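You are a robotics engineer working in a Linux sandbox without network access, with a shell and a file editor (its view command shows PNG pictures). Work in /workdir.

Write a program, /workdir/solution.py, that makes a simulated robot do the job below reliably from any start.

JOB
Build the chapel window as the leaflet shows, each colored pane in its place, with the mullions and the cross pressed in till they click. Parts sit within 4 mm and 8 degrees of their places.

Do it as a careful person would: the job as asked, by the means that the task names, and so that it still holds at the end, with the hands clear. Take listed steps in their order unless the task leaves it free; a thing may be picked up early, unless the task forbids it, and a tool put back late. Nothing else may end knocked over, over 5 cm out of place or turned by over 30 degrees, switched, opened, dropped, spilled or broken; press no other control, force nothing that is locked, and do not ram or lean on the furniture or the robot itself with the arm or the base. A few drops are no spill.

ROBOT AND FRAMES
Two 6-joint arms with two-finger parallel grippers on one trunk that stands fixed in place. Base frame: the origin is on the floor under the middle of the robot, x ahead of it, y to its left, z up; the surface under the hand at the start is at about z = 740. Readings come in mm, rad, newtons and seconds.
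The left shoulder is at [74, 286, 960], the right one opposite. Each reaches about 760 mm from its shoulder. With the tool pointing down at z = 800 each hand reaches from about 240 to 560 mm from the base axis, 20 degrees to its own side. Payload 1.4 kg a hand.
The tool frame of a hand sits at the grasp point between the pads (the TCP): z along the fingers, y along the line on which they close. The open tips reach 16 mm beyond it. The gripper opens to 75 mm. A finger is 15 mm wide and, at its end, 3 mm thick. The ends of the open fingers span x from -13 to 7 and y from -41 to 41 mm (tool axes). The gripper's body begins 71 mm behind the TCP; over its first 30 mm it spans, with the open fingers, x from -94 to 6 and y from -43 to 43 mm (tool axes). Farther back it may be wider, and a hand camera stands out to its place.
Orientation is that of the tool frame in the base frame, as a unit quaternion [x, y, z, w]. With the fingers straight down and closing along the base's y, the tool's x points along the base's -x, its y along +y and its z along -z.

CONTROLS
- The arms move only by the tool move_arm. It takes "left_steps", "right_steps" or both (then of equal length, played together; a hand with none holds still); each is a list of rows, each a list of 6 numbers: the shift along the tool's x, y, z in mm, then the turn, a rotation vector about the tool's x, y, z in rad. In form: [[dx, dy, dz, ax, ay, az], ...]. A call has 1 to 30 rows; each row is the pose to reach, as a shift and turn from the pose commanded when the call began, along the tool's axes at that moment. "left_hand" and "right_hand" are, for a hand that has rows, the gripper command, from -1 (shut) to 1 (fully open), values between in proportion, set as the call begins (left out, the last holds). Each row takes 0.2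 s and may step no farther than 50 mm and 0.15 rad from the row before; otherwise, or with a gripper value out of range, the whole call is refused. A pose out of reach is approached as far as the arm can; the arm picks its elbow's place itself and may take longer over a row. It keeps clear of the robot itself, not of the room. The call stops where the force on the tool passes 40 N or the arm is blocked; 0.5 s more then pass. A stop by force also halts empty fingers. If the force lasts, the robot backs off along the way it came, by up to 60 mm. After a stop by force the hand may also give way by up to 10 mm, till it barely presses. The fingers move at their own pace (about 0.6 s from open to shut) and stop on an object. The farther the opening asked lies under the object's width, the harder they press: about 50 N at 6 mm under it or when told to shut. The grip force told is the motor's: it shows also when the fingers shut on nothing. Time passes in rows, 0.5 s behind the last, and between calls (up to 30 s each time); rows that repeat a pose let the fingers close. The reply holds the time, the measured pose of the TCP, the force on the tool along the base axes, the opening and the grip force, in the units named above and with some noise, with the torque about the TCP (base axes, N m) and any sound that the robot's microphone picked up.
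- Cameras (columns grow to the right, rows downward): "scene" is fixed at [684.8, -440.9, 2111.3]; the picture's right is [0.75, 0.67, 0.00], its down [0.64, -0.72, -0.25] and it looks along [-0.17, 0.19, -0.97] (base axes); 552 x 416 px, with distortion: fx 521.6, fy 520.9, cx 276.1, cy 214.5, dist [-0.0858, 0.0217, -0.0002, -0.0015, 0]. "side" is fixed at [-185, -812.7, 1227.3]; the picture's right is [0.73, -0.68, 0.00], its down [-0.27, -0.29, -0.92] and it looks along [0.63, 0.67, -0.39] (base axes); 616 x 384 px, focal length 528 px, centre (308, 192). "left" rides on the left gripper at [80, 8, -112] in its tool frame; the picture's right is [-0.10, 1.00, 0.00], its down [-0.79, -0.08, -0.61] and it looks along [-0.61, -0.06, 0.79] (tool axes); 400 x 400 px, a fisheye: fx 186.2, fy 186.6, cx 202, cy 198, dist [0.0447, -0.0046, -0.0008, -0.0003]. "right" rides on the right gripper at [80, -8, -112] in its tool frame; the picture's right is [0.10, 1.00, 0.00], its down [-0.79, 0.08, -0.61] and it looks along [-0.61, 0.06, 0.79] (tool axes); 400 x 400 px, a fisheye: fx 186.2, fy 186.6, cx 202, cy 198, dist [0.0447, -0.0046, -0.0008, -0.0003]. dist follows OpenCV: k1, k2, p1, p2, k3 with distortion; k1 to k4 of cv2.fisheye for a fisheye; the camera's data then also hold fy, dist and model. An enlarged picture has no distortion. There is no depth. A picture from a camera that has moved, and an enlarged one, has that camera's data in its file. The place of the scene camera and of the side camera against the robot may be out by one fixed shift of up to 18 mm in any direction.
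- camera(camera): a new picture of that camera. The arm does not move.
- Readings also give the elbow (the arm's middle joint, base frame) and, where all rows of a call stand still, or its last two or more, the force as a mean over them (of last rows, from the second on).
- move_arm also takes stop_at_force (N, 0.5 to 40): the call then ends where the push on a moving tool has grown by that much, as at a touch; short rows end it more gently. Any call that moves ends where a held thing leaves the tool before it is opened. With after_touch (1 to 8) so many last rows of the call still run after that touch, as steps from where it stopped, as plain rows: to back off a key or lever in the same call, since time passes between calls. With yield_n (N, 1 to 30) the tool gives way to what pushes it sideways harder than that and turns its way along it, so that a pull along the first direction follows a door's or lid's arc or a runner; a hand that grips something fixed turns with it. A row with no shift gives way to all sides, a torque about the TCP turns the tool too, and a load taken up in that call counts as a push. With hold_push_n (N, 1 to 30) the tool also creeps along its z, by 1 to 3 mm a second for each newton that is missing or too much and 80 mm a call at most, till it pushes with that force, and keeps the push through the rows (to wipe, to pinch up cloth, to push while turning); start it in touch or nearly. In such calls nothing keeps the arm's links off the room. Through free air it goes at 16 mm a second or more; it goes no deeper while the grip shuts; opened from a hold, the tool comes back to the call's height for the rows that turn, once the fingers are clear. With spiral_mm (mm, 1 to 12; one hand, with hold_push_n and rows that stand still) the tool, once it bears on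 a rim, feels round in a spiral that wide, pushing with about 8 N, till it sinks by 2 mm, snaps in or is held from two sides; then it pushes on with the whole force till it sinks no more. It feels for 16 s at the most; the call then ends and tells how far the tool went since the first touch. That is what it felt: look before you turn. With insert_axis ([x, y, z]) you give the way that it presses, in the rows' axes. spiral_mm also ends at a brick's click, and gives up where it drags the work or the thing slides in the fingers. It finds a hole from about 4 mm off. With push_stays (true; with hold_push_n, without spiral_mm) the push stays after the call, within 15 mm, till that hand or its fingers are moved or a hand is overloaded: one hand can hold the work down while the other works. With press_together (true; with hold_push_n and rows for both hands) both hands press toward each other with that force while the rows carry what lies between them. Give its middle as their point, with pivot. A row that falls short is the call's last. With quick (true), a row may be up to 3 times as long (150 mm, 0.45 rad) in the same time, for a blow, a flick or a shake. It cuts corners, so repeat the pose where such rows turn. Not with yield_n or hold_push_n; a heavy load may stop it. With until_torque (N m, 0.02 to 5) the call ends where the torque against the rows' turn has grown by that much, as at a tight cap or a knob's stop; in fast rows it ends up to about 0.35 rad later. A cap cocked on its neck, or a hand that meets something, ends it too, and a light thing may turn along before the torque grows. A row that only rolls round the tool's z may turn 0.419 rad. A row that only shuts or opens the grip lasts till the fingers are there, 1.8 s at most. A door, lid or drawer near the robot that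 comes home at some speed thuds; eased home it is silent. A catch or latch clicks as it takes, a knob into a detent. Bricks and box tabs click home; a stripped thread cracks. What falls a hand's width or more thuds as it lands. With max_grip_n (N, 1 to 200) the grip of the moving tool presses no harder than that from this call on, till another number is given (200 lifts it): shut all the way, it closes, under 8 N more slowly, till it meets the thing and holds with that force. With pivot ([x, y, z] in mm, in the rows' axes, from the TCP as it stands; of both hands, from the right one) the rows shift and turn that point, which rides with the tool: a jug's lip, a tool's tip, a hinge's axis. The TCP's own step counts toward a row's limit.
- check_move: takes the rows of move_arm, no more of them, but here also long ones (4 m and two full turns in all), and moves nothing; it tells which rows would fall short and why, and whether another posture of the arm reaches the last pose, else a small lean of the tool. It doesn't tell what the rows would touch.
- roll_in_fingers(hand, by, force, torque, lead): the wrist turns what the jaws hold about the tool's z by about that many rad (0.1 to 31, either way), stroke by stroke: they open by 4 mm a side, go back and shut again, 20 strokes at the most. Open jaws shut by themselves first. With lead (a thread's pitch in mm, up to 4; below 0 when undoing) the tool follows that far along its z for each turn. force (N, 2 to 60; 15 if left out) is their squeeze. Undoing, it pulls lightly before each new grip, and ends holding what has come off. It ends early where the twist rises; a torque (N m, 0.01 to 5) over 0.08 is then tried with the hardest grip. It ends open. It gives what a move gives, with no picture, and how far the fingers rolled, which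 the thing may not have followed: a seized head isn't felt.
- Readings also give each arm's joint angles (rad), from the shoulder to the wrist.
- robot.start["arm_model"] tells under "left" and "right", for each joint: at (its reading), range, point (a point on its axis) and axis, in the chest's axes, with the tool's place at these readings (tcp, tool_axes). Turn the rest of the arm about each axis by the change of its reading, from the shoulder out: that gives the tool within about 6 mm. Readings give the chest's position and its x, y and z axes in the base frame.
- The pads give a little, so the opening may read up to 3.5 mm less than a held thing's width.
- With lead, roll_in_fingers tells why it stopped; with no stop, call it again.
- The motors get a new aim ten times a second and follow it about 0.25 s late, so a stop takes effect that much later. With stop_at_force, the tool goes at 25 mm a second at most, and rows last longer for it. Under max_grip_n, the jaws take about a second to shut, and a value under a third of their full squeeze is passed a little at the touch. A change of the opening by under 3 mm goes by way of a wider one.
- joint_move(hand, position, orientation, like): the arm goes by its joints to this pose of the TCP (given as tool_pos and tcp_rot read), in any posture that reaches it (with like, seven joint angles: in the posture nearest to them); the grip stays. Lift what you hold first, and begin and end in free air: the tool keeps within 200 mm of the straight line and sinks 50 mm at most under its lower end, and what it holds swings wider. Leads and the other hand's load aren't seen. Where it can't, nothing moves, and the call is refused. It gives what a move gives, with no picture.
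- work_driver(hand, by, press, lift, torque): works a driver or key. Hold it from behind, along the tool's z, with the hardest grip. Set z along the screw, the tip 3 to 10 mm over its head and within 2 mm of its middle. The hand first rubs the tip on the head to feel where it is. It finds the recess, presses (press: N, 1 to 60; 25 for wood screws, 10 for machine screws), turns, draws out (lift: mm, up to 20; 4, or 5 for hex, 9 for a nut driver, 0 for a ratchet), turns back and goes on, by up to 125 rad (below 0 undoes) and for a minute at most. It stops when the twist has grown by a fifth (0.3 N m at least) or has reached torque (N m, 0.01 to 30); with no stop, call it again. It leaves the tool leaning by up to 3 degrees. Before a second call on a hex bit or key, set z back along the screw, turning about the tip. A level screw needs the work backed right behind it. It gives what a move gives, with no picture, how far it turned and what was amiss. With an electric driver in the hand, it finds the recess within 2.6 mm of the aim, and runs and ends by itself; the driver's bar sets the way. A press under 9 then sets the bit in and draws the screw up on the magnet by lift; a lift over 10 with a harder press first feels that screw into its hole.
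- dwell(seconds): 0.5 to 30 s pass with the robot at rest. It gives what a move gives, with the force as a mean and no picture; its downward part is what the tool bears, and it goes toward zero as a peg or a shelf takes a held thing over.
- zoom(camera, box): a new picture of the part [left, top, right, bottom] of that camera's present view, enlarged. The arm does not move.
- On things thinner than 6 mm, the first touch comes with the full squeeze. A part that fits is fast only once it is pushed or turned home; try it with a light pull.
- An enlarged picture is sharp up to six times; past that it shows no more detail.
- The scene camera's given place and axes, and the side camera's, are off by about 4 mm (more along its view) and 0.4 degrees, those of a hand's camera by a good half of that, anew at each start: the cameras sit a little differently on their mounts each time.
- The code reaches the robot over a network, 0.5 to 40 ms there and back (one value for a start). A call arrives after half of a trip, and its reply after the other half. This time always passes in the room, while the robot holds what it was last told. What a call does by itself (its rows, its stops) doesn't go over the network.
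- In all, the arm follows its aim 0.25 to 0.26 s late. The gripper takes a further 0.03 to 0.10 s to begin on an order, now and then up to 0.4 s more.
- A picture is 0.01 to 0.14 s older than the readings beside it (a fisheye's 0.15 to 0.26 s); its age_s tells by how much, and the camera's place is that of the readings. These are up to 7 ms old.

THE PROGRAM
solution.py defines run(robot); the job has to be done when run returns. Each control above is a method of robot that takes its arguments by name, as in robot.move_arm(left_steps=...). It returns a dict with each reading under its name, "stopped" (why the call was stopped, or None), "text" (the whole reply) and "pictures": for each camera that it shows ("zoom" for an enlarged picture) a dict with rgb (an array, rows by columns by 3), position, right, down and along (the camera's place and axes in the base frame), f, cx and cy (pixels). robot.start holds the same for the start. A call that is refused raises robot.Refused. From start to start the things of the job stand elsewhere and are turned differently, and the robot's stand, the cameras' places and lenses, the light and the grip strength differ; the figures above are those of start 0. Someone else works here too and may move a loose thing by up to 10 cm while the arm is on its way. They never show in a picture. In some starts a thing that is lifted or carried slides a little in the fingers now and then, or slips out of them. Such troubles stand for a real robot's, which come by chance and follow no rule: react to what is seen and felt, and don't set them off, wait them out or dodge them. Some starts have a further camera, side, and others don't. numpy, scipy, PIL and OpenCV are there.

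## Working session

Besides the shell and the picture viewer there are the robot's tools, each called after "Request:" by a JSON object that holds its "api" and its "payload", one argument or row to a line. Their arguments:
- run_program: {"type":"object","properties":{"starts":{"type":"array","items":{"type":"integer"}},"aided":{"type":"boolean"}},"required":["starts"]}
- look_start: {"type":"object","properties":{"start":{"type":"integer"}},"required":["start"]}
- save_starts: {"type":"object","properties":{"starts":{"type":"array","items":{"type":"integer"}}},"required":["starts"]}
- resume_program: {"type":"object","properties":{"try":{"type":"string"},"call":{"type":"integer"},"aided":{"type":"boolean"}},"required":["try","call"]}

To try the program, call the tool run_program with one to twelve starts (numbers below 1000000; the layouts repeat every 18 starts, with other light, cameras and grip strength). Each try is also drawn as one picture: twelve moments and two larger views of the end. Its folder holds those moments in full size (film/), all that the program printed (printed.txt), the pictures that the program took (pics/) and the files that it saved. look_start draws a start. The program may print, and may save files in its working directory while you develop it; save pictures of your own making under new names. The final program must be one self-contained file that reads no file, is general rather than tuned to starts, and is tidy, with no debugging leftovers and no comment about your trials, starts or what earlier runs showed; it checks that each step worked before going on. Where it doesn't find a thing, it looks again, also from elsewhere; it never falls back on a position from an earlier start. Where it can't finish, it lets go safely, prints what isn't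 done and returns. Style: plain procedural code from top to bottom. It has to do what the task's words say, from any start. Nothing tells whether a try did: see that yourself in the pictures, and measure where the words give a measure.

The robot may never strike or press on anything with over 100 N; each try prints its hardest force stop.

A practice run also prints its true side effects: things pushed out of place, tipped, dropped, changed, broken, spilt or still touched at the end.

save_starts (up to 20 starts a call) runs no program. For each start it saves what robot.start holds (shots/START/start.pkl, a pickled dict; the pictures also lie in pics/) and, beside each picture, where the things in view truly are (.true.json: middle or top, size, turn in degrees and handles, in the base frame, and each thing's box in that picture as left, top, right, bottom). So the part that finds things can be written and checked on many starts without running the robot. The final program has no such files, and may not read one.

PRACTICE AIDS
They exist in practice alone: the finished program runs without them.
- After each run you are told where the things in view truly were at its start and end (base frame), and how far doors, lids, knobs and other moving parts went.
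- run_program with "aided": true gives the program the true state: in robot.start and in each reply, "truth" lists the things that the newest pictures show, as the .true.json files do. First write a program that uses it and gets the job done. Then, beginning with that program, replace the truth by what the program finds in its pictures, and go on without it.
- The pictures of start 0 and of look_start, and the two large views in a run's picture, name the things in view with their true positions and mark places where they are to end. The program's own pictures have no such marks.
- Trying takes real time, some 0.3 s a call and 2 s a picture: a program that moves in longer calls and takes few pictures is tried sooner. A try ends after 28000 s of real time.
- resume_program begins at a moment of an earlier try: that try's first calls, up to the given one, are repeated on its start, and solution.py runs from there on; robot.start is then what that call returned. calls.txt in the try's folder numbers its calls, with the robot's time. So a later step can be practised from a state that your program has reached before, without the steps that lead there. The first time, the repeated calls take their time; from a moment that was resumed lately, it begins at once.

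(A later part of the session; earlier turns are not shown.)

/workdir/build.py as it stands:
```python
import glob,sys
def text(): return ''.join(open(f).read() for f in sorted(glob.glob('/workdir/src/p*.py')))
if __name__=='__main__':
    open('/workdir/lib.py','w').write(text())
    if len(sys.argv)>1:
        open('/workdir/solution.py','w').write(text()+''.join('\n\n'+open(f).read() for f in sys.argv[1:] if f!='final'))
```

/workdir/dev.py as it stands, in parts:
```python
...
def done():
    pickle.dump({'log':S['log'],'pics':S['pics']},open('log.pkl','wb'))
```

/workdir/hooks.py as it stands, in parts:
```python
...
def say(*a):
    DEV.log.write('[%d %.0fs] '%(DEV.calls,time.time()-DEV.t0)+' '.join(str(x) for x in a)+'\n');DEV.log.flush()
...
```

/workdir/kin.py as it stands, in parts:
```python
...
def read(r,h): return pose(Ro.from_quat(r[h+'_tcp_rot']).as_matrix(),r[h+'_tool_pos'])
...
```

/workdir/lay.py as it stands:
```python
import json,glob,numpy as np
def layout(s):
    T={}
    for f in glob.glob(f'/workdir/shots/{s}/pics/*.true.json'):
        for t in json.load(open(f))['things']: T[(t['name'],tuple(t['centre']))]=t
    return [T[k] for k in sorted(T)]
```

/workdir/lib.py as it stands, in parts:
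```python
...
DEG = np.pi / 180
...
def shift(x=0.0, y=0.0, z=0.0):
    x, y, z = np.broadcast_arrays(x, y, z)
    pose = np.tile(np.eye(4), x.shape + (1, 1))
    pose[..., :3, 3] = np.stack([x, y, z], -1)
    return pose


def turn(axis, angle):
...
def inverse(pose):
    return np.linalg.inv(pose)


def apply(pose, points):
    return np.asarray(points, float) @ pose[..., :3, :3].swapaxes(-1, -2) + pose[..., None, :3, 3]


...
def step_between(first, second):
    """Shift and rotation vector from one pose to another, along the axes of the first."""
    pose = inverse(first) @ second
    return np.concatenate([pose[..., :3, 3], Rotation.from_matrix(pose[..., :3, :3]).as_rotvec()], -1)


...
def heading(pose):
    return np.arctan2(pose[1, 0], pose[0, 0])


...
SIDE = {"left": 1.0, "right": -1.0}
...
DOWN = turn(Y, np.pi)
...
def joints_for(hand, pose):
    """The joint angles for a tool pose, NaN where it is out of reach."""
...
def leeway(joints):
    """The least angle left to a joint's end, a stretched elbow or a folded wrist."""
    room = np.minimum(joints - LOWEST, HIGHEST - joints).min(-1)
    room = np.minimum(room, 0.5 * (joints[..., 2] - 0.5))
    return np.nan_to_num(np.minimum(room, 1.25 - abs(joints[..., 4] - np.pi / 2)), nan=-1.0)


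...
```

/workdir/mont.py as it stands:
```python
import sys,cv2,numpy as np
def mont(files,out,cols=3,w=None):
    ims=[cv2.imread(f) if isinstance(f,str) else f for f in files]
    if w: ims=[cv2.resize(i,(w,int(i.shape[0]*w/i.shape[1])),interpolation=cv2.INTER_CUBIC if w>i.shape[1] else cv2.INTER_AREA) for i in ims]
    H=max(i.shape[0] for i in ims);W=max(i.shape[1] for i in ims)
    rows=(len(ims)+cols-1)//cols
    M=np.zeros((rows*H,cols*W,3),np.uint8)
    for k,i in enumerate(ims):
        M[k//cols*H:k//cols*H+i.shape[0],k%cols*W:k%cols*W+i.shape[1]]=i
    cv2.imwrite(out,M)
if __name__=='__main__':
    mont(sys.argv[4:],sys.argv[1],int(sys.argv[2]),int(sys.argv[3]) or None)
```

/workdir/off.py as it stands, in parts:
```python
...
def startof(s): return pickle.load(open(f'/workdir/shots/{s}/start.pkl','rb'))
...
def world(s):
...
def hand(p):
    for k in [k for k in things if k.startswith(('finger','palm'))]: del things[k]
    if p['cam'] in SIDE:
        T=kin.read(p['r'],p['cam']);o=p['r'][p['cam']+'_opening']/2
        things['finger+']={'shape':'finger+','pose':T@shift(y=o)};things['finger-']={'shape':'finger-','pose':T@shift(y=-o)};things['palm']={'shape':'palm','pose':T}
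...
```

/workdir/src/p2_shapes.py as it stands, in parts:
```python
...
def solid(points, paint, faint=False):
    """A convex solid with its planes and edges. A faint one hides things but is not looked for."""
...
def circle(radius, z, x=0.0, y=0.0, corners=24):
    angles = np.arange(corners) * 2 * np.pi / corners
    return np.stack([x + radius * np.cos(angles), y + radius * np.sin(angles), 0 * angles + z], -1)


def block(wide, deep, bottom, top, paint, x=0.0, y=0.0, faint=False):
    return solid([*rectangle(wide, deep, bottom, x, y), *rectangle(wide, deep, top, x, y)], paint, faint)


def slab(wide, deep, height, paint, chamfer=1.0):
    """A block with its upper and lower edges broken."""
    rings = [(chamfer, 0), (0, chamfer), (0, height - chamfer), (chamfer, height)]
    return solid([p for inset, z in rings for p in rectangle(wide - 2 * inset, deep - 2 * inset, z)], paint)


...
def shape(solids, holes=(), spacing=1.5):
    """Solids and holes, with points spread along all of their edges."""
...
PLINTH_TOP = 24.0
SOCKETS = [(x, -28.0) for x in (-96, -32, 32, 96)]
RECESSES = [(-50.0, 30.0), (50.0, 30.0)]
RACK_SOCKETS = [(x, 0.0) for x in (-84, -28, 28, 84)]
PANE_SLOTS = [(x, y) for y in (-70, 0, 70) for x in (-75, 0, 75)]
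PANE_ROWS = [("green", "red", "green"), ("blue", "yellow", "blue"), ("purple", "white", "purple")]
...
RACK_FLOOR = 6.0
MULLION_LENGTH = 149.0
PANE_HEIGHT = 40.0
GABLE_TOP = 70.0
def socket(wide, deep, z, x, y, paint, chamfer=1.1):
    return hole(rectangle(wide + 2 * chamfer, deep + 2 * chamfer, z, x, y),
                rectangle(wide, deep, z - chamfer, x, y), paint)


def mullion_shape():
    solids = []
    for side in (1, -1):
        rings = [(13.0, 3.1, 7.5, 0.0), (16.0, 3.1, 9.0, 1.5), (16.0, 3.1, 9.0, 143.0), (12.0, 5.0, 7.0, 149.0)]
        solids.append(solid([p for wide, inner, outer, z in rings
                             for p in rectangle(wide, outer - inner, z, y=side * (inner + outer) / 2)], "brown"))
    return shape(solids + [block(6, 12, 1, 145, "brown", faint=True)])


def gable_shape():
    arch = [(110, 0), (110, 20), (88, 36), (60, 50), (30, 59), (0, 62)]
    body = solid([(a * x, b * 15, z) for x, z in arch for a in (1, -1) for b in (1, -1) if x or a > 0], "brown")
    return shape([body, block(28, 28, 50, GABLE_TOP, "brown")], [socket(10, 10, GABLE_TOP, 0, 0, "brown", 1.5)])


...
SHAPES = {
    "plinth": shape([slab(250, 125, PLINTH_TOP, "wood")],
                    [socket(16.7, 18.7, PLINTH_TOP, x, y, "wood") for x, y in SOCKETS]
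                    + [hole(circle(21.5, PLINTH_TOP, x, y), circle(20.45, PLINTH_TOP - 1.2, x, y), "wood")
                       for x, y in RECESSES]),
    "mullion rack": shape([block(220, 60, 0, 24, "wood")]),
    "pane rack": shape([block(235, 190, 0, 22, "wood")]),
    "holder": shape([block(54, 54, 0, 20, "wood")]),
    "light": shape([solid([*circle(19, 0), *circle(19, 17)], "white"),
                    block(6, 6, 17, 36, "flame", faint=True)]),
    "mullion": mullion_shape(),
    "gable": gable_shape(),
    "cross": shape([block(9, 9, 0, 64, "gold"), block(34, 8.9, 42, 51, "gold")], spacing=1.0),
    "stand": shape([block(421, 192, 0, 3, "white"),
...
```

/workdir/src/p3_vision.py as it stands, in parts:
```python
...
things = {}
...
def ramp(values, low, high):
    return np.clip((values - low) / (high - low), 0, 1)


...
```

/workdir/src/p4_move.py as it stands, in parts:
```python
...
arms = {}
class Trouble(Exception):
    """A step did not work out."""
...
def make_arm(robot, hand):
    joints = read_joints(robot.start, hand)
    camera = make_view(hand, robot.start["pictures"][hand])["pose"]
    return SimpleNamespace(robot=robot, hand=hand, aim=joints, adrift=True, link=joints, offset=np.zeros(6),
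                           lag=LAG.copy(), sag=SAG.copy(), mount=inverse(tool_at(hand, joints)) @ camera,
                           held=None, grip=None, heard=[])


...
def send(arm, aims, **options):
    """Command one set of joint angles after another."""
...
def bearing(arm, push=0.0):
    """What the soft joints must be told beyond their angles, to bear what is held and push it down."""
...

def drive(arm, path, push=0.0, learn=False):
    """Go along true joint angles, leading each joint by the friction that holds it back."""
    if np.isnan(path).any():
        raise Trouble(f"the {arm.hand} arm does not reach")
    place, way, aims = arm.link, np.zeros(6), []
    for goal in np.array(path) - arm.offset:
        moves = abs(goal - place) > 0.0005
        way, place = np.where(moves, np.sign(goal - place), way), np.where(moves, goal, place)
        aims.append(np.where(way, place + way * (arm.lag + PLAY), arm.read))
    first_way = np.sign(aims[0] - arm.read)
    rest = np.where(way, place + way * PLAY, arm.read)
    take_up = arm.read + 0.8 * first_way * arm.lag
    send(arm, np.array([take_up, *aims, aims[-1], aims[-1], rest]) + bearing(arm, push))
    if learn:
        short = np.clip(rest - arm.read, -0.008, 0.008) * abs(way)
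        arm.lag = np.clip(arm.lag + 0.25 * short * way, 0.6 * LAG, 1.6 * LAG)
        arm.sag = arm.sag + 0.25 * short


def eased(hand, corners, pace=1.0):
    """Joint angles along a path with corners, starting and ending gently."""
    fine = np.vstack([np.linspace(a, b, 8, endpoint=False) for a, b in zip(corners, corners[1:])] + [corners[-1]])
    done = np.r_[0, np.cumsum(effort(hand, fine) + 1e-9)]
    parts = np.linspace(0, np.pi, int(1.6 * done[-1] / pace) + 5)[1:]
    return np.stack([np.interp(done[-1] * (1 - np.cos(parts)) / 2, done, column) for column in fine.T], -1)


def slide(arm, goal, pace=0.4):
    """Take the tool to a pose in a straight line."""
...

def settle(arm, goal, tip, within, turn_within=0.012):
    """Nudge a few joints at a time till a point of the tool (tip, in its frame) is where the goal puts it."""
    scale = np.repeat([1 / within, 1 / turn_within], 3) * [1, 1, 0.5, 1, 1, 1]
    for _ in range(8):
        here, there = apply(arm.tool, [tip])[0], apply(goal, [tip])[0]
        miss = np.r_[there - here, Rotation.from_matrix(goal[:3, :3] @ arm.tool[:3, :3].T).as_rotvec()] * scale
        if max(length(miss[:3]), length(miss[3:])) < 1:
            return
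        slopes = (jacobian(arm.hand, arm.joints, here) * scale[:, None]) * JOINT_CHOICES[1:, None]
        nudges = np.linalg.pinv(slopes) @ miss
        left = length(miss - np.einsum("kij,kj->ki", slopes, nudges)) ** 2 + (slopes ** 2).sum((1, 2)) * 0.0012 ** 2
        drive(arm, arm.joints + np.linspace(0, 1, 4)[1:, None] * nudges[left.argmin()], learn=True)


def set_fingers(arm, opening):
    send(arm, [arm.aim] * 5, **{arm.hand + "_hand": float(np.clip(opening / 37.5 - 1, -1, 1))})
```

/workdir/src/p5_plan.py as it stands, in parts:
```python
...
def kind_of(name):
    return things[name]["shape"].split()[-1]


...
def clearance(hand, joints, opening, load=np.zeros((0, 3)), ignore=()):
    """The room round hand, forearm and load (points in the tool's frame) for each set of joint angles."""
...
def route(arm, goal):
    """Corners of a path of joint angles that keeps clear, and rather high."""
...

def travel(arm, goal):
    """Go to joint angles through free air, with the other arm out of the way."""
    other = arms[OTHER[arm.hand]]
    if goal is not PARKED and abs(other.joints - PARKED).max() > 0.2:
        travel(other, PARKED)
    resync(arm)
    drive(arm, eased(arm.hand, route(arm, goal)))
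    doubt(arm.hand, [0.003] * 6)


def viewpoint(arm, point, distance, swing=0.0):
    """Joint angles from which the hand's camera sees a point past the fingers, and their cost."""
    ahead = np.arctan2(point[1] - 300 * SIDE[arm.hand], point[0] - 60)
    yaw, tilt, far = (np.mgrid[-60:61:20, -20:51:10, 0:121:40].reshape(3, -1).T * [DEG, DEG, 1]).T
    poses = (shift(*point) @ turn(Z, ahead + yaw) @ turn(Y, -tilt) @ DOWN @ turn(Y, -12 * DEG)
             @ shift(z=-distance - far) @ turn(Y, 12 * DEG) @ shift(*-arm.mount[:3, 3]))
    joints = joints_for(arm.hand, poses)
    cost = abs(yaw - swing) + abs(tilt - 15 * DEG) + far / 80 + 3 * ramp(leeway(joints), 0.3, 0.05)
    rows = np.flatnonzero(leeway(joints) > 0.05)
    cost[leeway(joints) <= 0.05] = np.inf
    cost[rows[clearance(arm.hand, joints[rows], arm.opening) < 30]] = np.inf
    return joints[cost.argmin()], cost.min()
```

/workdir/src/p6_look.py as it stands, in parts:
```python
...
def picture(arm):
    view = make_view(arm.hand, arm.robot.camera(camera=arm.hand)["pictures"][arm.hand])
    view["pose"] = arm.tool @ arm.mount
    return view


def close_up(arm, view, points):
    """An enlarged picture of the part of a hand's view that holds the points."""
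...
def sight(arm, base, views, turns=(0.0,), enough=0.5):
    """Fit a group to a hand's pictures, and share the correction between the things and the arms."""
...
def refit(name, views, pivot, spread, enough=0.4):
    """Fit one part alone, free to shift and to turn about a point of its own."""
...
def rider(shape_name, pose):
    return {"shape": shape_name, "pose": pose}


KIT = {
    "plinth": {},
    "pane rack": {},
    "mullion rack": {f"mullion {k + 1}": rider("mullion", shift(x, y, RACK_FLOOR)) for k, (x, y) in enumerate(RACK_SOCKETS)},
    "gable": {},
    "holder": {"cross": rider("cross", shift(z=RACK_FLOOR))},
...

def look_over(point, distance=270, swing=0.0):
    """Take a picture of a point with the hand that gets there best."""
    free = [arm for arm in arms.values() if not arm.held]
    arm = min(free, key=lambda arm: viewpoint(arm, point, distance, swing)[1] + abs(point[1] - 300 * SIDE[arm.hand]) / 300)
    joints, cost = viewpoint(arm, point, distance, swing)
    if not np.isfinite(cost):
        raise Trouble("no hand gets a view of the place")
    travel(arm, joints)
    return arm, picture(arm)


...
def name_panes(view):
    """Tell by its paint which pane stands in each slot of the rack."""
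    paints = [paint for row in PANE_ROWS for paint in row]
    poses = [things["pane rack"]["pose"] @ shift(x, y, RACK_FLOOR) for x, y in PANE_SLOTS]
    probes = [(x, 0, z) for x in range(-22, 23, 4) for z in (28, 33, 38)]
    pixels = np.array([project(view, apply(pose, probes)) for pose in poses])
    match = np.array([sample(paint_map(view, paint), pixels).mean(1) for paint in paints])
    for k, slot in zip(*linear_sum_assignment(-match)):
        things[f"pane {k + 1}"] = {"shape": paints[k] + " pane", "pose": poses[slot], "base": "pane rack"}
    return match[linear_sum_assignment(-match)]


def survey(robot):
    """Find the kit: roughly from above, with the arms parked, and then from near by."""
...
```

View /workdir/v/a.png

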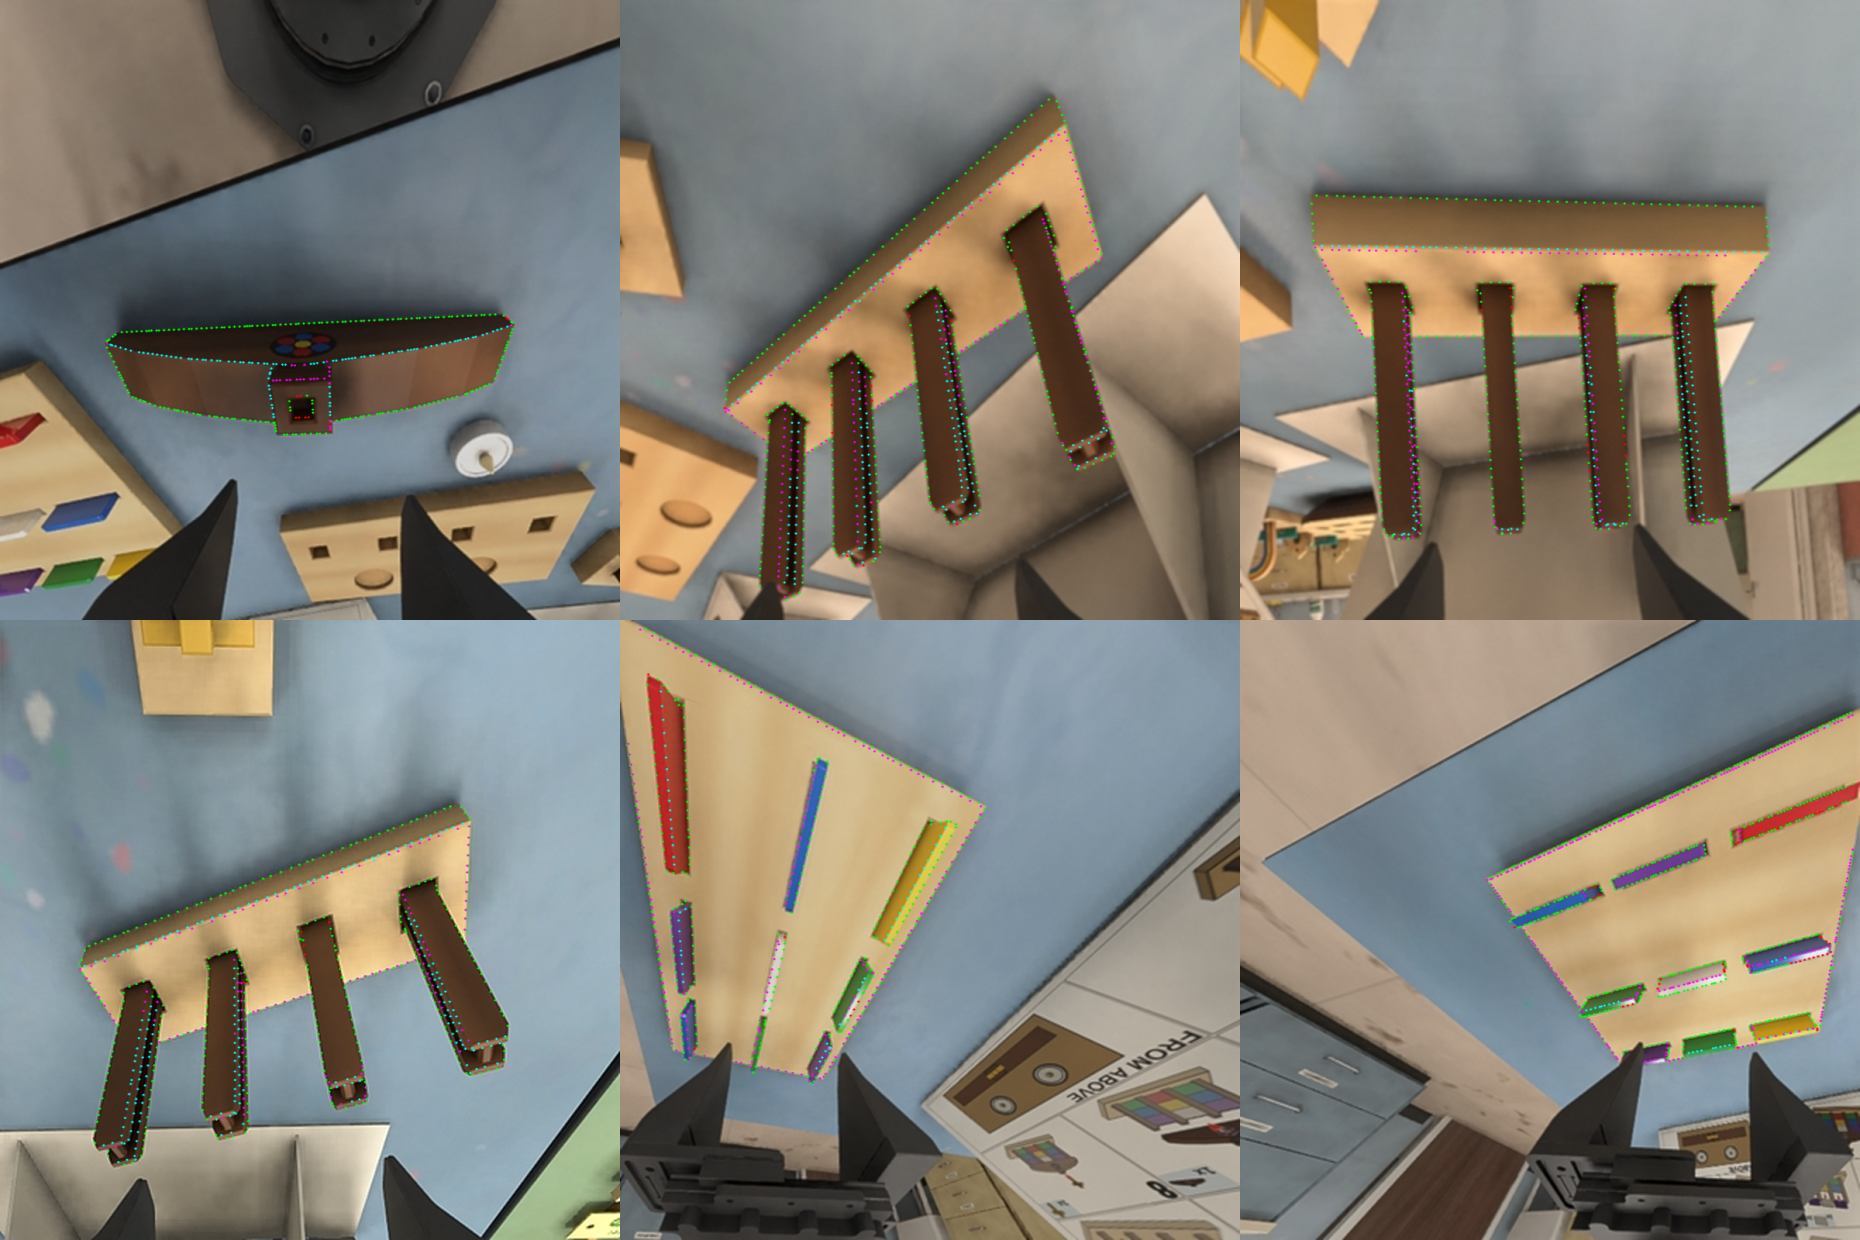

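```bash
cd /workdir; python3 - <<'E'
p='src/p2_shapes.py';s=open(p).read()
s=s.replace("(12.0, 5.0, 7.0, 149.0)]","(13.0, 4.9, 7.5, 149.0)]")
s=s.replace("arch = [(110, 0), (110, 20), (88, 36), (60, 50), (30, 59), (0, 62)]","arch = [(110, 0), (110, 18), (90, 31), (62, 43), (33, 51.5), (0, 58.5)]")
s=s.replace('[socket(10, 10, GABLE_TOP, 0, 0, "brown", 1.5)]','[socket(10.7, 10.7, GABLE_TOP, 0, 0, "brown", 1.4)]')
s=s.replace('shape([block(220, 60, 0, 24, "wood")])','shape([slab(220, 60, 26, "wood")], [socket(19.2, 21.2, 26, x, y, "wood") for x, y in RACK_SOCKETS])')
s=s.replace('shape([block(235, 190, 0, 22, "wood")])','shape([slab(235, 190, 22, "wood")])')
s=s.replace('shape([block(54, 54, 0, 20, "wood")])','shape([slab(56, 56, 16, "wood")])')
s=s.replace('''shape([solid([*circle(19, 0), *circle(19, 17)], "white"),
                    block(6, 6, 17, 36, "flame", faint=True)])''','''shape([solid([*circle(18.5, 0), *circle(19, 0.5), *circle(19, 16), *circle(18, 17)], "white"),
                    block(8, 8, 17, 36, "flame", faint=True)])''')
s=s.replace('shape([block(9, 9, 0, 64, "gold"), block(34, 8.9, 42, 51, "gold")], spacing=1.0)','shape([block(10, 10, 0, 66, "gold"), block(38, 9.9, 41, 51, "gold")], spacing=1.0)')
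open(p,'w').write(s)
p='src/p6_look.py';s=open(p).read()
s=s.replace('''    "pane rack": {},''','''    "pane rack": {f"pane {k + 1}": rider("tinted pane", shift(x, y, RACK_FLOOR)) for k, (x, y) in enumerate(PANE_SLOTS)},''')
s=s.replace('''    poses = [things["pane rack"]["pose"] @ shift(x, y, RACK_FLOOR) for x, y in PANE_SLOTS]
''','''    names = list(KIT["pane rack"])
''')
s=s.replace("apply(pose, probes)) for pose in poses])",'apply(things[name]["pose"], probes)) for name in names])')
s=s.replace('''        things[f"pane {k + 1}"] = {"shape": paints[k] + " pane", "pose": poses[slot], "base": "pane rack"}''','''        things[names[slot]]["shape"] = paints[k] + " pane"''')
s=s.replace("distance=270","distance=290")
open(p,'w').write(s)
p='src/p5_plan.py';s=open(p).read()
s=s.replace("turn(Y, -12 * DEG)","turn(Y, -16 * DEG)").replace("turn(Y, 12 * DEG)","turn(Y, 16 * DEG)")
s+='''

# For each kind of part, the ways to hold it: the turn of the closing line from the part's y, the
# width, how low the finger tips go, where they stop if the part lies, the pad's height, and a cost.
GRIPS = {"light": [(0, 38, 7.5, 8, 10, 0.0)],
         "mullion": [(90, 16, 119, 9, 30, 0.0), (0, 18, 119, 8, 30, 0.15)],
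         "pane": [(90, 56, 26, 2.5, 14, 0.0), (0, 5, 25, 0, 15, 0.3)],
         "gable": [(90, 28, 58.5, 8, 11, 0.0), (0, 30, 35, 0, 25, 0.15)],
         "cross": [(0, 10, 38, 0, 28, 0.0), (90, 38, 39, 5, 12, 0.1)]}
HALF_TURNS = turn(Z, np.array([0, np.pi]))
SYMMETRIES = {"light": turn(Z, np.arange(0, 360, 20) * DEG), "mullion": HALF_TURNS, "gable": HALF_TURNS,
              "cross": HALF_TURNS,
              "pane": np.concatenate([HALF_TURNS, HALF_TURNS @ shift(z=PANE_HEIGHT) @ turn(X, np.pi)])}


def grasps_for(yaw, width, floor, far_side, pad, cost):
    """Tool poses in the part's frame for one way to hold it, with their costs."""
    tilt = np.arange(-130, 131, 8) * DEG + 2 * DEG
    upright = np.clip(pad / 2 * np.tan(np.clip(tilt - 20 * DEG, -1, 1)), -8, 8)
    lying = np.sign(tilt) * (far_side - 1 - 6.7 * abs(np.cos(tilt)))
    wanted = np.r_[abs(tilt) < 100 * DEG, (abs(tilt) > 40 * DEG) & (far_side > 0)]
    tilt, across, extra = np.tile(tilt, 2)[wanted], np.r_[upright, lying][wanted], np.repeat([0, 0.8], len(tilt))[wanted]
    poses = (turn(Z, yaw * DEG) @ shift(across, 0, floor + 6.7 * abs(np.sin(tilt))) @ turn(Y, -tilt) @ DOWN
             @ shift(0.7, 0, -15.6))
    return poses, cost + extra + abs(tilt - 22 * DEG) + 3 * ramp(tilt, 0, -40 * DEG)


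def working_costs(arm, tools, opening, rise):
    """How awkward it is to work at tool poses and straight above them; infinite where it can't be done."""
    joints = joints_for(arm.hand, shift(z=np.array([0, 0.3, 1])[:, None, None] * rise) @ tools)
    room = leeway(joints - arm.offset).min(0)
    costs = np.where(room > 0.05, 1.5 * ramp(room, 0.35, 0.05) ** 2, np.inf)
    costs[room > 0.05] += np.where(clearance(arm.hand, joints[:, room > 0.05], opening).min(0) > 0.2, 0, np.inf)
    return costs


def height_of(name, pose):
    return np.ptp(apply(pose, SHAPES[things[name]["shape"]]["points"])[:, 2])


def plan_move(name, start, place):
    """The best arm and grasp that take a part from a pose to a place, if any will do."""
    best, turns = SimpleNamespace(cost=np.inf), SYMMETRIES[kind_of(name)][:, None]
    at_rest, end = things[name]["pose"], place_pose(place, place.release)
    for arm, grip in itertools.product(arms.values(), GRIPS[kind_of(name)]):
        grasps, costs = grasps_for(*grip)
        things[name]["pose"] = start
        taking = working_costs(arm, start @ turns @ grasps, min(75, grip[1] + 14), 55)
        things[name]["pose"] = end
        leaving = working_costs(arm, end @ turns @ grasps, grip[1] + 10, 55) if np.isfinite(taking).any() else taking
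        costs = costs + taking.min(0) + leaving.min(0)
        k = costs.argmin()
        if costs[k] < best.cost:
            first, second = turns[taking[:, k].argmin(), 0], turns[leaving[:, k].argmin(), 0]
            best = SimpleNamespace(cost=costs[k], name=name, arm=arm, width=grip[1], grasp=first @ grasps[k],
                                   place=place, twist=second @ inverse(first))
    things[name]["pose"] = at_rest
    return best


def place_pose(place, rise=0.0):
    return shift(z=rise) @ (things[place.on]["pose"] if place.on else np.eye(4)) @ place.pose
'''
open(p,'w').write(s)
E
cat > src/p7_job.py <<'E'


# ---------------------------------------------------------------- handling a part

def outline_of(name):
    return apply(things[name]["pose"], SHAPES[things[name]["shape"]]["points"])


def inspect(arm, name):
    """Look at a part that stands ahead of the hand."""
    view, base = picture(arm), things[name]["base"]
    if not sight(arm, base, [view]):
        raise Trouble(f"the {base} is not where it was")
    if base != name and not refit(name, [view], (0, 0, 8), [0.8, 0.6, 0.1, 0.02, 0.01, 0.02]):
        raise Trouble(f"{name} is not in the {base}")


def check_grip(arm, views, slack=1.0):
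    """See how the held part sits in the fingers."""
    pivot = apply(inverse(arm.grip), [(0, 0, 5)])[0]
    if not refit(arm.held, views, pivot, np.array([1.5, 1.5, 1.5, 0.03, 0.03, 0.03]) * slack):
        raise Trouble(f"{arm.held} is not seen in the hand")
    arm.grip = inverse(arm.tool) @ things[arm.held]["pose"]


def pick(move):
    arm, name = move.arm, move.name

    def goal(rise=0.0):
        return shift(z=rise) @ things[name]["pose"] @ move.grasp

    above = outline_of(name)[:, 2].max() - apply(goal(), [(6, 0, 16)])[0, 2] + 18
    travel(arm, joints_for(arm.hand, goal(above)), min(75, move.width + 14))
    inspect(arm, name)
    settle(arm, goal(above - 5), TIPS, 2.5, 0.03)
    slide(arm, goal(3))
    settle(arm, goal(), TIPS, 1.0, 0.02)
    set_fingers(arm, 0)
    say("closed", arm.opening, step_between(goal(), arm.tool))
    if not -4.5 < arm.opening - move.width < 3:
        raise Trouble(f"the fingers did not close on {name}")
    arm.held, arm.grip = name, shift(y=step_between(goal(), arm.tool)[1]) @ inverse(arm.tool) @ things[name]["pose"]
    things[name]["base"] = arm.hand
    slide(arm, shift(z=45) @ arm.tool)
    check_grip(arm, [picture(arm)])


def put(move):
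    arm, name, place = move.arm, move.name, move.place

    def goal(rise):
        return place_pose(place, rise) @ move.twist @ inverse(arm.grip)

    def miss():
        return apply(inverse(place_pose(place) @ move.twist) @ things[name]["pose"], [foot])[0] - foot

    def foot_in_tool():
        return apply(arm.grip, [foot])[0]

    foot = apply(inverse(move.twist), [(0, 0, 0)])[0]
    travel(arm, joints_for(arm.hand, goal(place.entry + 22)))
    view = picture(arm)
    check_grip(arm, [view])
    if not sight(arm, "plinth", [view]):
        raise Trouble("the plinth is not where it was")
    for attempt in range(4):
        settle(arm, goal(place.entry + 6), foot_in_tool(), 1.5)
        view = picture(arm)
        views = [view, close_up(arm, view, apply(place_pose(place, place.entry), circle(20, 0, corners=8)))]
        check_grip(arm, views, 0.5)
        sight(arm, "plinth", views)
        say("hover", miss() - [0, 0, place.entry])
        for rise in (2.0, -1.0, -4.0):
            settle(arm, goal(max(place.entry + rise, -0.5)), foot_in_tool(), 0.7 if rise > -2 else 1.2, learn=rise > 0)
            say("at", rise, miss() - [0, 0, place.entry], arm.force)
        if miss()[2] < place.entry - 2.5:
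            break
    else:
        raise Trouble(f"{name} does not go in")
    slide(arm, goal(place.release))
    say("down", miss(), arm.force)
    if place.force:
        arm.heard.clear()
        for push in np.arange(3, place.force + 1, 3):
            drive(arm, [joints_for(arm.hand, goal(-1))], push)
            say("push", push, miss(), step_between(goal(0), arm.tool)[3:] / DEG, arm.force, arm.heard[-1])
            if "click" in "".join(arm.heard):
                break
        drive(arm, [arm.joints])
    arm.held = None
    things[name].update(base="plinth", pose=place_pose(place) @ move.twist)
    set_fingers(arm, move.width + 10)
    slide(arm, shift(z=50) @ arm.tool)
    view = picture(arm)
    sight(arm, "plinth", [view])
    before = things[name]["pose"]
    refit(name, [view, close_up(arm, view, outline_of(name))], (0, 0, 0), [1, 1, 3, 0.02, 0.02, 0.02])
    say("placed", name, step_between(before, things[name]["pose"]))


TIPS = (0, 0, 10)
RECESS_DEPTH, SOCKET_DEPTH, GABLE_DEPTH, BOSS_DEPTH = 4.5, 18.0, 10.0, 12.0
MULLION_TOP = PLINTH_TOP - SOCKET_DEPTH + MULLION_LENGTH


def leaflet():
    """The leaflet's steps in their order: the shape of the part, and its place."""
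    def place(x, y, z, entry, release=0.0, force=0.0, on="plinth"):
        return SimpleNamespace(on=on, pose=shift(x, y, z), entry=entry, release=release, force=force)

    window = SOCKETS[0][1]
    steps = [("light", place(x, y, PLINTH_TOP - RECESS_DEPTH, RECESS_DEPTH, force=3)) for x, y in RECESSES]
    steps += [("mullion", place(x, y, PLINTH_TOP - SOCKET_DEPTH, SOCKET_DEPTH, force=30)) for x, y in SOCKETS]
    for row, paints in enumerate(PANE_ROWS):
        z = PLINTH_TOP + row * PANE_HEIGHT
        steps += [(paint + " pane", place(x, window, z, MULLION_TOP - z, MULLION_TOP - z - 22))
                  for x, paint in zip((-64, 0, 64), paints)]
    steps.append(("gable", place(0, window, MULLION_TOP - GABLE_DEPTH, GABLE_DEPTH, force=6)))
    steps.append(("cross", place(0, 0, GABLE_TOP - BOSS_DEPTH, BOSS_DEPTH, force=30, on="gable")))
    return steps
E
python3 - <<'E'
p='/workdir/src/p4_move.py';s=open(p).read()
s=s.replace("def drive(arm, path, push=0.0, learn=False):","def drive(arm, path, push=0.0, learn=False, **options):").replace("+ bearing(arm, push))","+ bearing(arm, push), **options)")
s=s.replace("turn_within=0.012):","turn_within=0.012, learn=True):").replace("nudges[left.argmin()], learn=True)","nudges[left.argmin()], learn=learn)")
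s=s.replace('''def set_fingers(arm, opening):
    send(arm, [arm.aim] * 5, **{arm.hand + "_hand": float(np.clip(opening / 37.5 - 1, -1, 1))})''','''def finger_order(arm, opening):
    return {} if opening is None else {arm.hand + "_hand": float(np.clip(opening / 37.5 - 1, -1, 1))}


def set_fingers(arm, opening):
    send(arm, [arm.aim] * 4, **finger_order(arm, opening))''')
open(p,'w').write(s)
p='/workdir/src/p5_plan.py';s=open(p).read()
s=s.replace("def travel(arm, goal):","def travel(arm, goal, opening=None):").replace("drive(arm, eased(arm.hand, route(arm, goal)))","drive(arm, eased(arm.hand, route(arm, goal)), **finger_order(arm, opening))")
open(p,'w').write(s)
E
cat > e3.py <<'E'
@guarded
def run(robot):
    survey(robot)
    for b in KIT: say(b,things[b]['pose'][:3,3],heading(things[b]['pose'])/DEG)
    for shape_name,place in leaflet():
        names=[n for n,t in things.items() if t['shape']==shape_name and t['base']!='plinth']
        t=time.time();move=min((plan_move(n,things[n]['pose'],place) for n in names),key=lambda m:m.cost)
        say('=====',shape_name,'cost',move.cost,'%.1fs'%(time.time()-t))
        if not np.isfinite(move.cost): continue
        say(move.name,move.arm.hand,move.width,'tilt',np.arccos(-move.grasp[2,2])/DEG)
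        pick(move);put(move)
E
python3 build.py hooks.py e3.py; cat > t15.py <<'E'
exec(open('off.py').read())
for s in map(int,sys.argv[1:]):
    world(s);S=startof(s)
    for n,t in things.items(): t['base']=n
    things['shelf']={'shape':'shelf','pose':np.eye(4),'base':'shelf'}
    R=SimpleNamespace(start=S)
    for h in SIDE: arms[h]=make_arm(R,h)
    out=[]
    for shape_name,place in leaflet()[:-1]:
        names=[n for n,t in things.items() if t['shape']==shape_name and t['base']!='plinth']
        t=time.time();move=min((plan_move(n,things[n]['pose'],place) for n in names),key=lambda m:m.cost)
        n=move.name if np.isfinite(move.cost) else names[0]
        out.append('%s%d/%d(%.1f)'%(move.arm.hand[0],move.width,np.arccos(-move.grasp[2,2])/DEG,move.cost) if np.isfinite(move.cost) else '--')
        things[n].update(base='plinth',pose=place_pose(place))
    print(s,' '.join(out),flush=True)
E
time python3 t15.py 0 1 2 3 4 5 6 7 8 9 10 11 12 13 14 15 16 17
```

```text
0 r38/24(0.1) r38/24(0.0) l16/24(0.1) l16/32(0.2) l16/48(0.5) l16/64(0.7) r56/40(0.3) r5/32(0.6) r56/24(0.0) r56/40(0.3) r56/24(0.1) r56/24(0.0) r56/40(0.3) r56/24(0.1) r5/24(0.5) r30/40(0.5)
1 l38/24(0.0) l38/24(0.0) l16/40(0.3) l16/40(0.3) l16/40(0.3) l16/40(0.5) r56/32(0.3) r5/32(0.6) r5/48(1.1) r56/32(0.3) r5/32(0.6) r5/48(0.8) r56/32(0.3) r5/32(0.6) r5/48(0.8) r30/40(0.5)
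2 l38/24(0.0) l38/24(0.2) l16/32(0.2) l16/32(0.2) l16/40(0.3) l16/40(0.4) r56/56(0.6) r56/32(0.3) r56/24(0.0) r56/56(0.6) r56/32(0.3) r56/24(0.0) r56/48(0.6) r56/32(0.3) r56/24(0.0) r30/56(2.0)
3 l38/24(0.0) l38/24(0.0) l16/32(0.3) l16/40(0.3) l16/40(0.4) l16/48(0.5) -- l56/48(0.5) -- l56/56(0.7) -- r56/56(0.6) l5/48(2.2) l5/56(1.1) r56/48(1.0) l28/32(0.2)
4 l38/24(0.0) l38/40(0.3) l16/24(0.0) l16/24(0.1) l16/40(0.3) l16/56(0.6) r56/40(0.3) r5/32(0.5) r56/24(0.0) r56/40(0.3) r56/24(0.2) r5/24(0.4) r56/40(0.3) r56/24(0.2) r5/24(0.4) r30/40(0.5)
5 l38/24(0.0) l38/24(0.0) l18/40(0.9) l18/32(0.4) l16/24(0.2) l16/24(0.0) r56/40(0.3) r56/32(0.4) r56/40(0.3) r56/40(0.3) r56/40(0.3) r56/40(0.3) r56/40(0.3) r56/40(0.3) r56/40(0.3) l30/24(0.3)
6 l38/24(0.0) -- l16/32(0.2) l16/32(0.2) l16/40(0.3) l16/48(0.5) -- l56/56(0.6) -- l56/56(1.0) -- r56/56(1.1) -- -- -- l28/32(0.2)
7 l38/24(0.0) l38/24(0.1) l16/24(0.0) l16/24(0.0) l16/24(0.0) l16/32(0.2) r56/32(0.2) r56/24(0.0) r56/24(0.0) r56/32(0.2) r56/24(0.0) r5/24(0.3) r56/32(0.2) r56/24(0.0) r56/24(0.0) r30/40(0.5)
8 l38/24(0.0) l38/24(0.0) l16/24(0.0) l16/24(0.0) l16/24(0.0) l16/24(0.0) r56/48(0.5) l56/32(0.3) r5/48(2.0) r56/48(0.5) r5/40(1.0) -- r56/48(0.5) r5/48(0.8) l56/56(1.9) r30/48(0.7)
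9 l38/24(0.0) l38/24(0.0) l16/56(0.7) l16/40(0.4) l16/32(0.2) l16/24(0.0) r56/32(0.2) l5/32(1.6) -- r5/48(1.1) r56/40(0.3) -- r56/32(0.2) l5/48(1.0) -- l30/48(0.7)
10 l38/24(0.0) -- l16/24(0.2) l16/24(1.1) -- -- r56/40(0.4) r56/48(0.5) -- r56/40(0.4) r56/48(0.5) r56/56(0.6) r56/40(0.4) r56/48(0.5) r56/48(1.3) l30/24(0.3)
11 l38/24(0.1) l38/24(0.0) r16/56(0.6) l18/48(0.6) l16/32(0.3) l16/48(0.5) r56/24(0.0) r56/24(0.0) r56/24(0.0) r56/24(0.0) r56/24(0.0) r56/24(0.0) r56/24(0.0) r56/24(0.0) r56/24(0.0) r30/40(0.5)
12 l38/24(0.0) l38/24(0.0) l16/24(0.1) l16/24(0.1) l16/32(0.2) l16/32(0.2) -- l5/40(0.6) r56/40(0.4) l5/40(1.0) r56/48(1.1) r56/40(0.4) l5/48(1.1) r56/56(0.7) r56/40(0.4) l28/32(0.2)
13 l38/24(0.1) l38/40(0.3) l16/24(0.0) l16/32(0.2) l16/40(0.4) r16/48(0.5) r56/24(0.1) r56/24(0.0) r56/24(0.0) r56/24(0.1) r56/24(0.0) r5/24(0.3) r56/24(0.1) r56/24(0.0) r56/15(0.1) r28/24(0.3)
14 r38/24(0.0) l38/24(0.3) l16/64(0.9) l16/48(0.5) l16/32(0.2) l16/24(0.0) r56/32(0.2) r56/32(0.3) r56/40(0.4) r56/32(0.2) r56/32(0.3) r56/40(0.4) r56/32(0.2) r56/32(0.3) r56/40(0.4) l30/48(0.6)
15 l38/24(0.0) l38/24(0.0) l16/24(0.0) l16/24(0.1) l16/48(0.5) l16/64(1.1) r56/24(0.1) r5/32(0.7) r5/48(0.9) r56/24(0.1) r56/48(0.5) r5/48(0.8) r56/24(0.1) r56/40(0.6) r5/40(1.2) l30/40(0.5)
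16 l38/24(0.0) r38/32(0.2) l16/24(0.0) l16/24(0.0) l16/32(0.2) l16/48(0.5) r56/48(0.6) r56/40(0.3) r56/32(0.2) r56/48(0.6) r56/40(0.3) r56/32(0.2) r56/48(0.6) r56/40(0.3) r56/32(0.2) l28/40(0.3)
17 l38/24(0.0) l38/40(0.3) l16/24(0.1) l16/32(0.2) l16/48(0.5) l16/64(0.8) r56/32(0.2) r56/15(0.5) r56/24(0.0) r56/32(0.2) r56/24(0.0) r56/24(0.0) r56/32(0.2) r56/24(0.0) r56/24(0.0) r30/40(0.5)
real	0m46.059s
user	0m44.164s
sys	0m1.709s
```

```bash
cd /workdir; cat > t16.py <<'E'
exec(open('off.py').read())
s=6
world(s);S=startof(s)
for n,t in things.items(): t['base']=n
R=SimpleNamespace(start=S)
for h in SIDE: arms[h]=make_arm(R,h)
g,c=grasps_for(*GRIPS['light'][0]);T=things['light1']['pose'];print(T[:3,3])
tools=T@SYMMETRIES['light'][:,None]@g
tilt=np.arccos(-g[:,2,2])/DEG
for rise in (0,55):
    j=joints_for('left',shift(z=rise)@tools);l=leeway(j);k=l.argmax(0)
    for i in range(len(g)):
        if 20<tilt[i]<70 and l[k[i],i]>-.2: print(rise,tilt[i].round(),l[k[i],i].round(2),j[k[i],i].round(2),clearance('left',j[k[i],i],52).round(1))
E
python3 t16.py
```

```text
[678. 419. 740.]
0 64.0 -0.2 [ 0.07  1.52  0.78  0.24  2.58 -2.26] -34.5
0 56.0 -0.1 [ 0.06  1.5   0.7   0.47  2.46 -2.16] -37.9
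0 48.0 -0.04 [ 0.04  1.51  0.57  0.68  2.33 -2.1 ] -25.2
0 32.0 -0.01 [-0.2   1.4   0.47  0.72  1.52 -0.08] -13.0
0 40.0 0.24 [-0.2   1.17  0.99  0.28  1.51 -0.08] -22.5
0 48.0 0.38 [-0.21  1.09  1.25 -0.03  1.49 -0.07] -33.7
0 56.0 0.47 [-0.21  1.05  1.44 -0.32  1.48 -0.06] -32.2
0 64.0 0.53 [-0.21  1.06  1.56 -0.6   1.47 -0.05] -33.3
0 64.0 -0.19 [ 0.08  1.51  0.79  0.24  2.58 -2.25] -35.3
0 56.0 -0.09 [ 0.07  1.49  0.72  0.47  2.46 -2.15] -39.2
0 48.0 -0.03 [ 0.05  1.49  0.6   0.67  2.34 -2.09] -25.2
0 40.0 0.24 [-0.2   1.17  0.99  0.29  1.51 -0.08] -22.4
0 48.0 0.38 [-0.21  1.08  1.25 -0.03  1.49 -0.07] -33.8
0 56.0 0.47 [-0.21  1.05  1.44 -0.32  1.48 -0.06] -32.3
0 64.0 0.53 [-0.21  1.06  1.57 -0.6   1.47 -0.05] -33.1
55 64.0 -0.2 [ 0.07  1.35  0.89  0.29  2.58 -2.26] -16.7
55 56.0 -0.1 [ 0.06  1.35  0.78  0.53  2.46 -2.16] -16.9
55 48.0 -0.04 [ 0.04  1.37  0.62  0.76  2.33 -2.1 ] -16.5
55 40.0 0.22 [-0.2   1.09  0.93  0.43  1.51 -0.08] -15.1
55 48.0 0.37 [-0.21  0.98  1.23  0.1   1.49 -0.07] -28.1
55 56.0 0.47 [-0.21  0.92  1.44 -0.19  1.48 -0.06] -31.3
55 64.0 0.54 [-0.21  0.92  1.59 -0.48  1.47 -0.05] -32.0
55 64.0 -0.19 [ 0.08  1.35  0.9   0.29  2.58 -2.25] -17.7
55 56.0 -0.09 [ 0.07  1.34  0.8   0.53  2.46 -2.15] -18.2
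55 48.0 -0.03 [ 0.05  1.36  0.65  0.76  2.34 -2.09] -18.0
55 40.0 0.22 [-0.2   1.09  0.93  0.43  1.51 -0.08] -15.1
55 48.0 0.37 [-0.21  0.97  1.23  0.1   1.49 -0.07] -28.2
55 56.0 0.47 [-0.21  0.92  1.44 -0.2   1.48 -0.06] -30.9
55 64.0 0.54 [-0.21  0.91  1.59 -0.48  1.47 -0.05] -31.8
```

Request:
{"api": "run_program", "payload": {
  "starts": [0,7],
  "aided": true
}}

```text
start 0: the program ran to its end; ended at 166 s after 52 calls; force stops 0; side effects: cw light0 is still touched; picture: runs/017_start0/film.png
truly, at the start (base frame, mm): window plinth middle [483.0, -50.0, 752.0], turned -91.0 degrees; flameless tea light middle [377.0, -8.0, 758.0], turned 123.0 degrees; flameless tea light middle [332.0, 138.0, 758.0], turned -82.0 degrees; green pane middle [354.0, -466.0, 766.0], turned -89.0 degrees; red pane middle [280.0, -317.0, 766.0], turned -89.0 degrees; green pane middle [422.0, -389.0, 766.0], turned -89.0 degrees; blue pane middle [284.0, -467.0, 766.0], turned -89.0 degrees; yellow pane middle [420.0, -314.0, 766.0], turned -89.0 degrees; blue pane middle [350.0, -316.0, 766.0], turned -89.0 degrees; purple pane middle [424.0, -464.0, 766.0], turned -89.0 degrees; white pane middle [352.0, -391.0, 766.0], turned -89.0 degrees; purple pane middle [282.0, -392.0, 766.0], turned -89.0 degrees; window gable middle [287.0, -115.0, 775.0], turned 79.0 degrees; grooved mullion middle [592.0, 304.0, 820.0], turned -107.0 degrees; grooved mullion middle [575.0, 250.0, 820.0], turned -107.0 degrees; grooved mullion middle [558.0, 197.0, 820.0], turned -107.0 degrees
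truly, at the end (base frame, mm): window plinth middle [483.0, -50.0, 752.0], turned -91.0 degrees; flameless tea light middle [512.0, 0.0, 788.0], turned 151.0 degrees; flameless tea light middle [332.0, 138.0, 758.0], turned -82.0 degrees; green pane middle [354.0, -466.0, 766.0], turned -89.0 degrees; red pane middle [280.0, -317.0, 766.0], turned -89.0 degrees; green pane middle [422.0, -389.0, 766.0], turned -89.0 degrees; blue pane middle [284.0, -467.0, 766.0], turned -89.0 degrees; yellow pane middle [420.0, -314.0, 766.0], turned -89.0 degrees; blue pane middle [350.0, -316.0, 766.0], turned -89.0 degrees; purple pane middle [424.0, -464.0, 766.0], turned -89.0 degrees; white pane middle [352.0, -391.0, 766.0], turned -89.0 degrees; purple pane middle [282.0, -392.0, 766.0], turned -89.0 degrees; window gable middle [287.0, -115.0, 775.0], turned 79.0 degrees; grooved mullion middle [592.0, 304.0, 820.0], turned -107.0 degrees; grooved mullion middle [575.0, 250.0, 820.0], turned -107.0 degrees; grooved mullion middle [558.0, 197.0, 820.0], turned -107.0 degrees
plinth True
pane rack True
[1.   1.   0.64 0.95 0.99 0.75 1.   0.72 0.69]
mullion rack True
gable True
holder True
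light 1 True
light 2 True

start 7: the program ran to its end; ended at 165 s after 67 calls; force stops 0; side effects: cw light1 is still touched; picture: runs/017_start7/film.png
truly, at the start (base frame, mm): window plinth middle [388.0, -7.0, 752.0], turned -95.0 degrees; flameless tea light middle [281.0, 317.0, 758.0], turned 64.0 degrees; flameless tea light middle [548.0, 62.0, 758.0], turned 148.0 degrees; green pane middle [363.0, -426.0, 766.0], turned -111.0 degrees; red pane middle [352.0, -261.0, 766.0], turned -111.0 degrees; green pane middle [455.0, -382.0, 766.0], turned -111.0 degrees; blue pane middle [297.0, -401.0, 766.0], turned -111.0 degrees; yellow pane middle [483.0, -312.0, 766.0], turned -111.0 degrees; blue pane middle [417.0, -287.0, 766.0], turned -111.0 degrees; purple pane middle [428.0, -452.0, 766.0], turned -111.0 degrees; white pane middle [390.0, -357.0, 766.0], turned -111.0 degrees; purple pane middle [325.0, -331.0, 766.0], turned -111.0 degrees; window gable middle [220.0, 3.0, 775.0], turned 103.0 degrees; grooved mullion middle [460.0, 394.0, 820.0], turned -91.0 degrees; grooved mullion middle [460.0, 338.0, 820.0], turned -91.0 degrees; grooved mullion middle [459.0, 282.0, 820.0], turned -91.0 degrees
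truly, at the end (base frame, mm): window plinth middle [388.0, -7.0, 752.0], turned -95.0 degrees; flameless tea light middle [421.0, 40.0, 776.0], turned -91.0 degrees; flameless tea light middle [411.0, -62.0, 803.0], turned 92.0 degrees; green pane middle [363.0, -426.0, 766.0], turned -111.0 degrees; red pane middle [352.0, -261.0, 766.0], turned -111.0 degrees; green pane middle [455.0, -382.0, 766.0], turned -111.0 degrees; blue pane middle [297.0, -401.0, 766.0], turned -111.0 degrees; yellow pane middle [483.0, -312.0, 766.0], turned -111.0 degrees; blue pane middle [417.0, -287.0, 766.0], turned -111.0 degrees; purple pane middle [428.0, -452.0, 766.0], turned -111.0 degrees; white pane middle [390.0, -357.0, 766.0], turned -111.0 degrees; purple pane middle [325.0, -331.0, 766.0], turned -111.0 degrees; window gable middle [220.0, 3.0, 775.0], turned 103.0 degrees; grooved mullion middle [460.0, 394.0, 820.0], turned -91.0 degrees; grooved mullion middle [460.0, 338.0, 820.0], turned -91.0 degrees; grooved mullion middle [459.0, 282.0, 820.0], turned -91.0 degrees
plinth True
pane rack True
[1.   0.6  0.75 0.92 0.97 0.77 1.   0.66 0.83]
mullion rack True
gable True
holder True
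light 1 True
light 2 True
```

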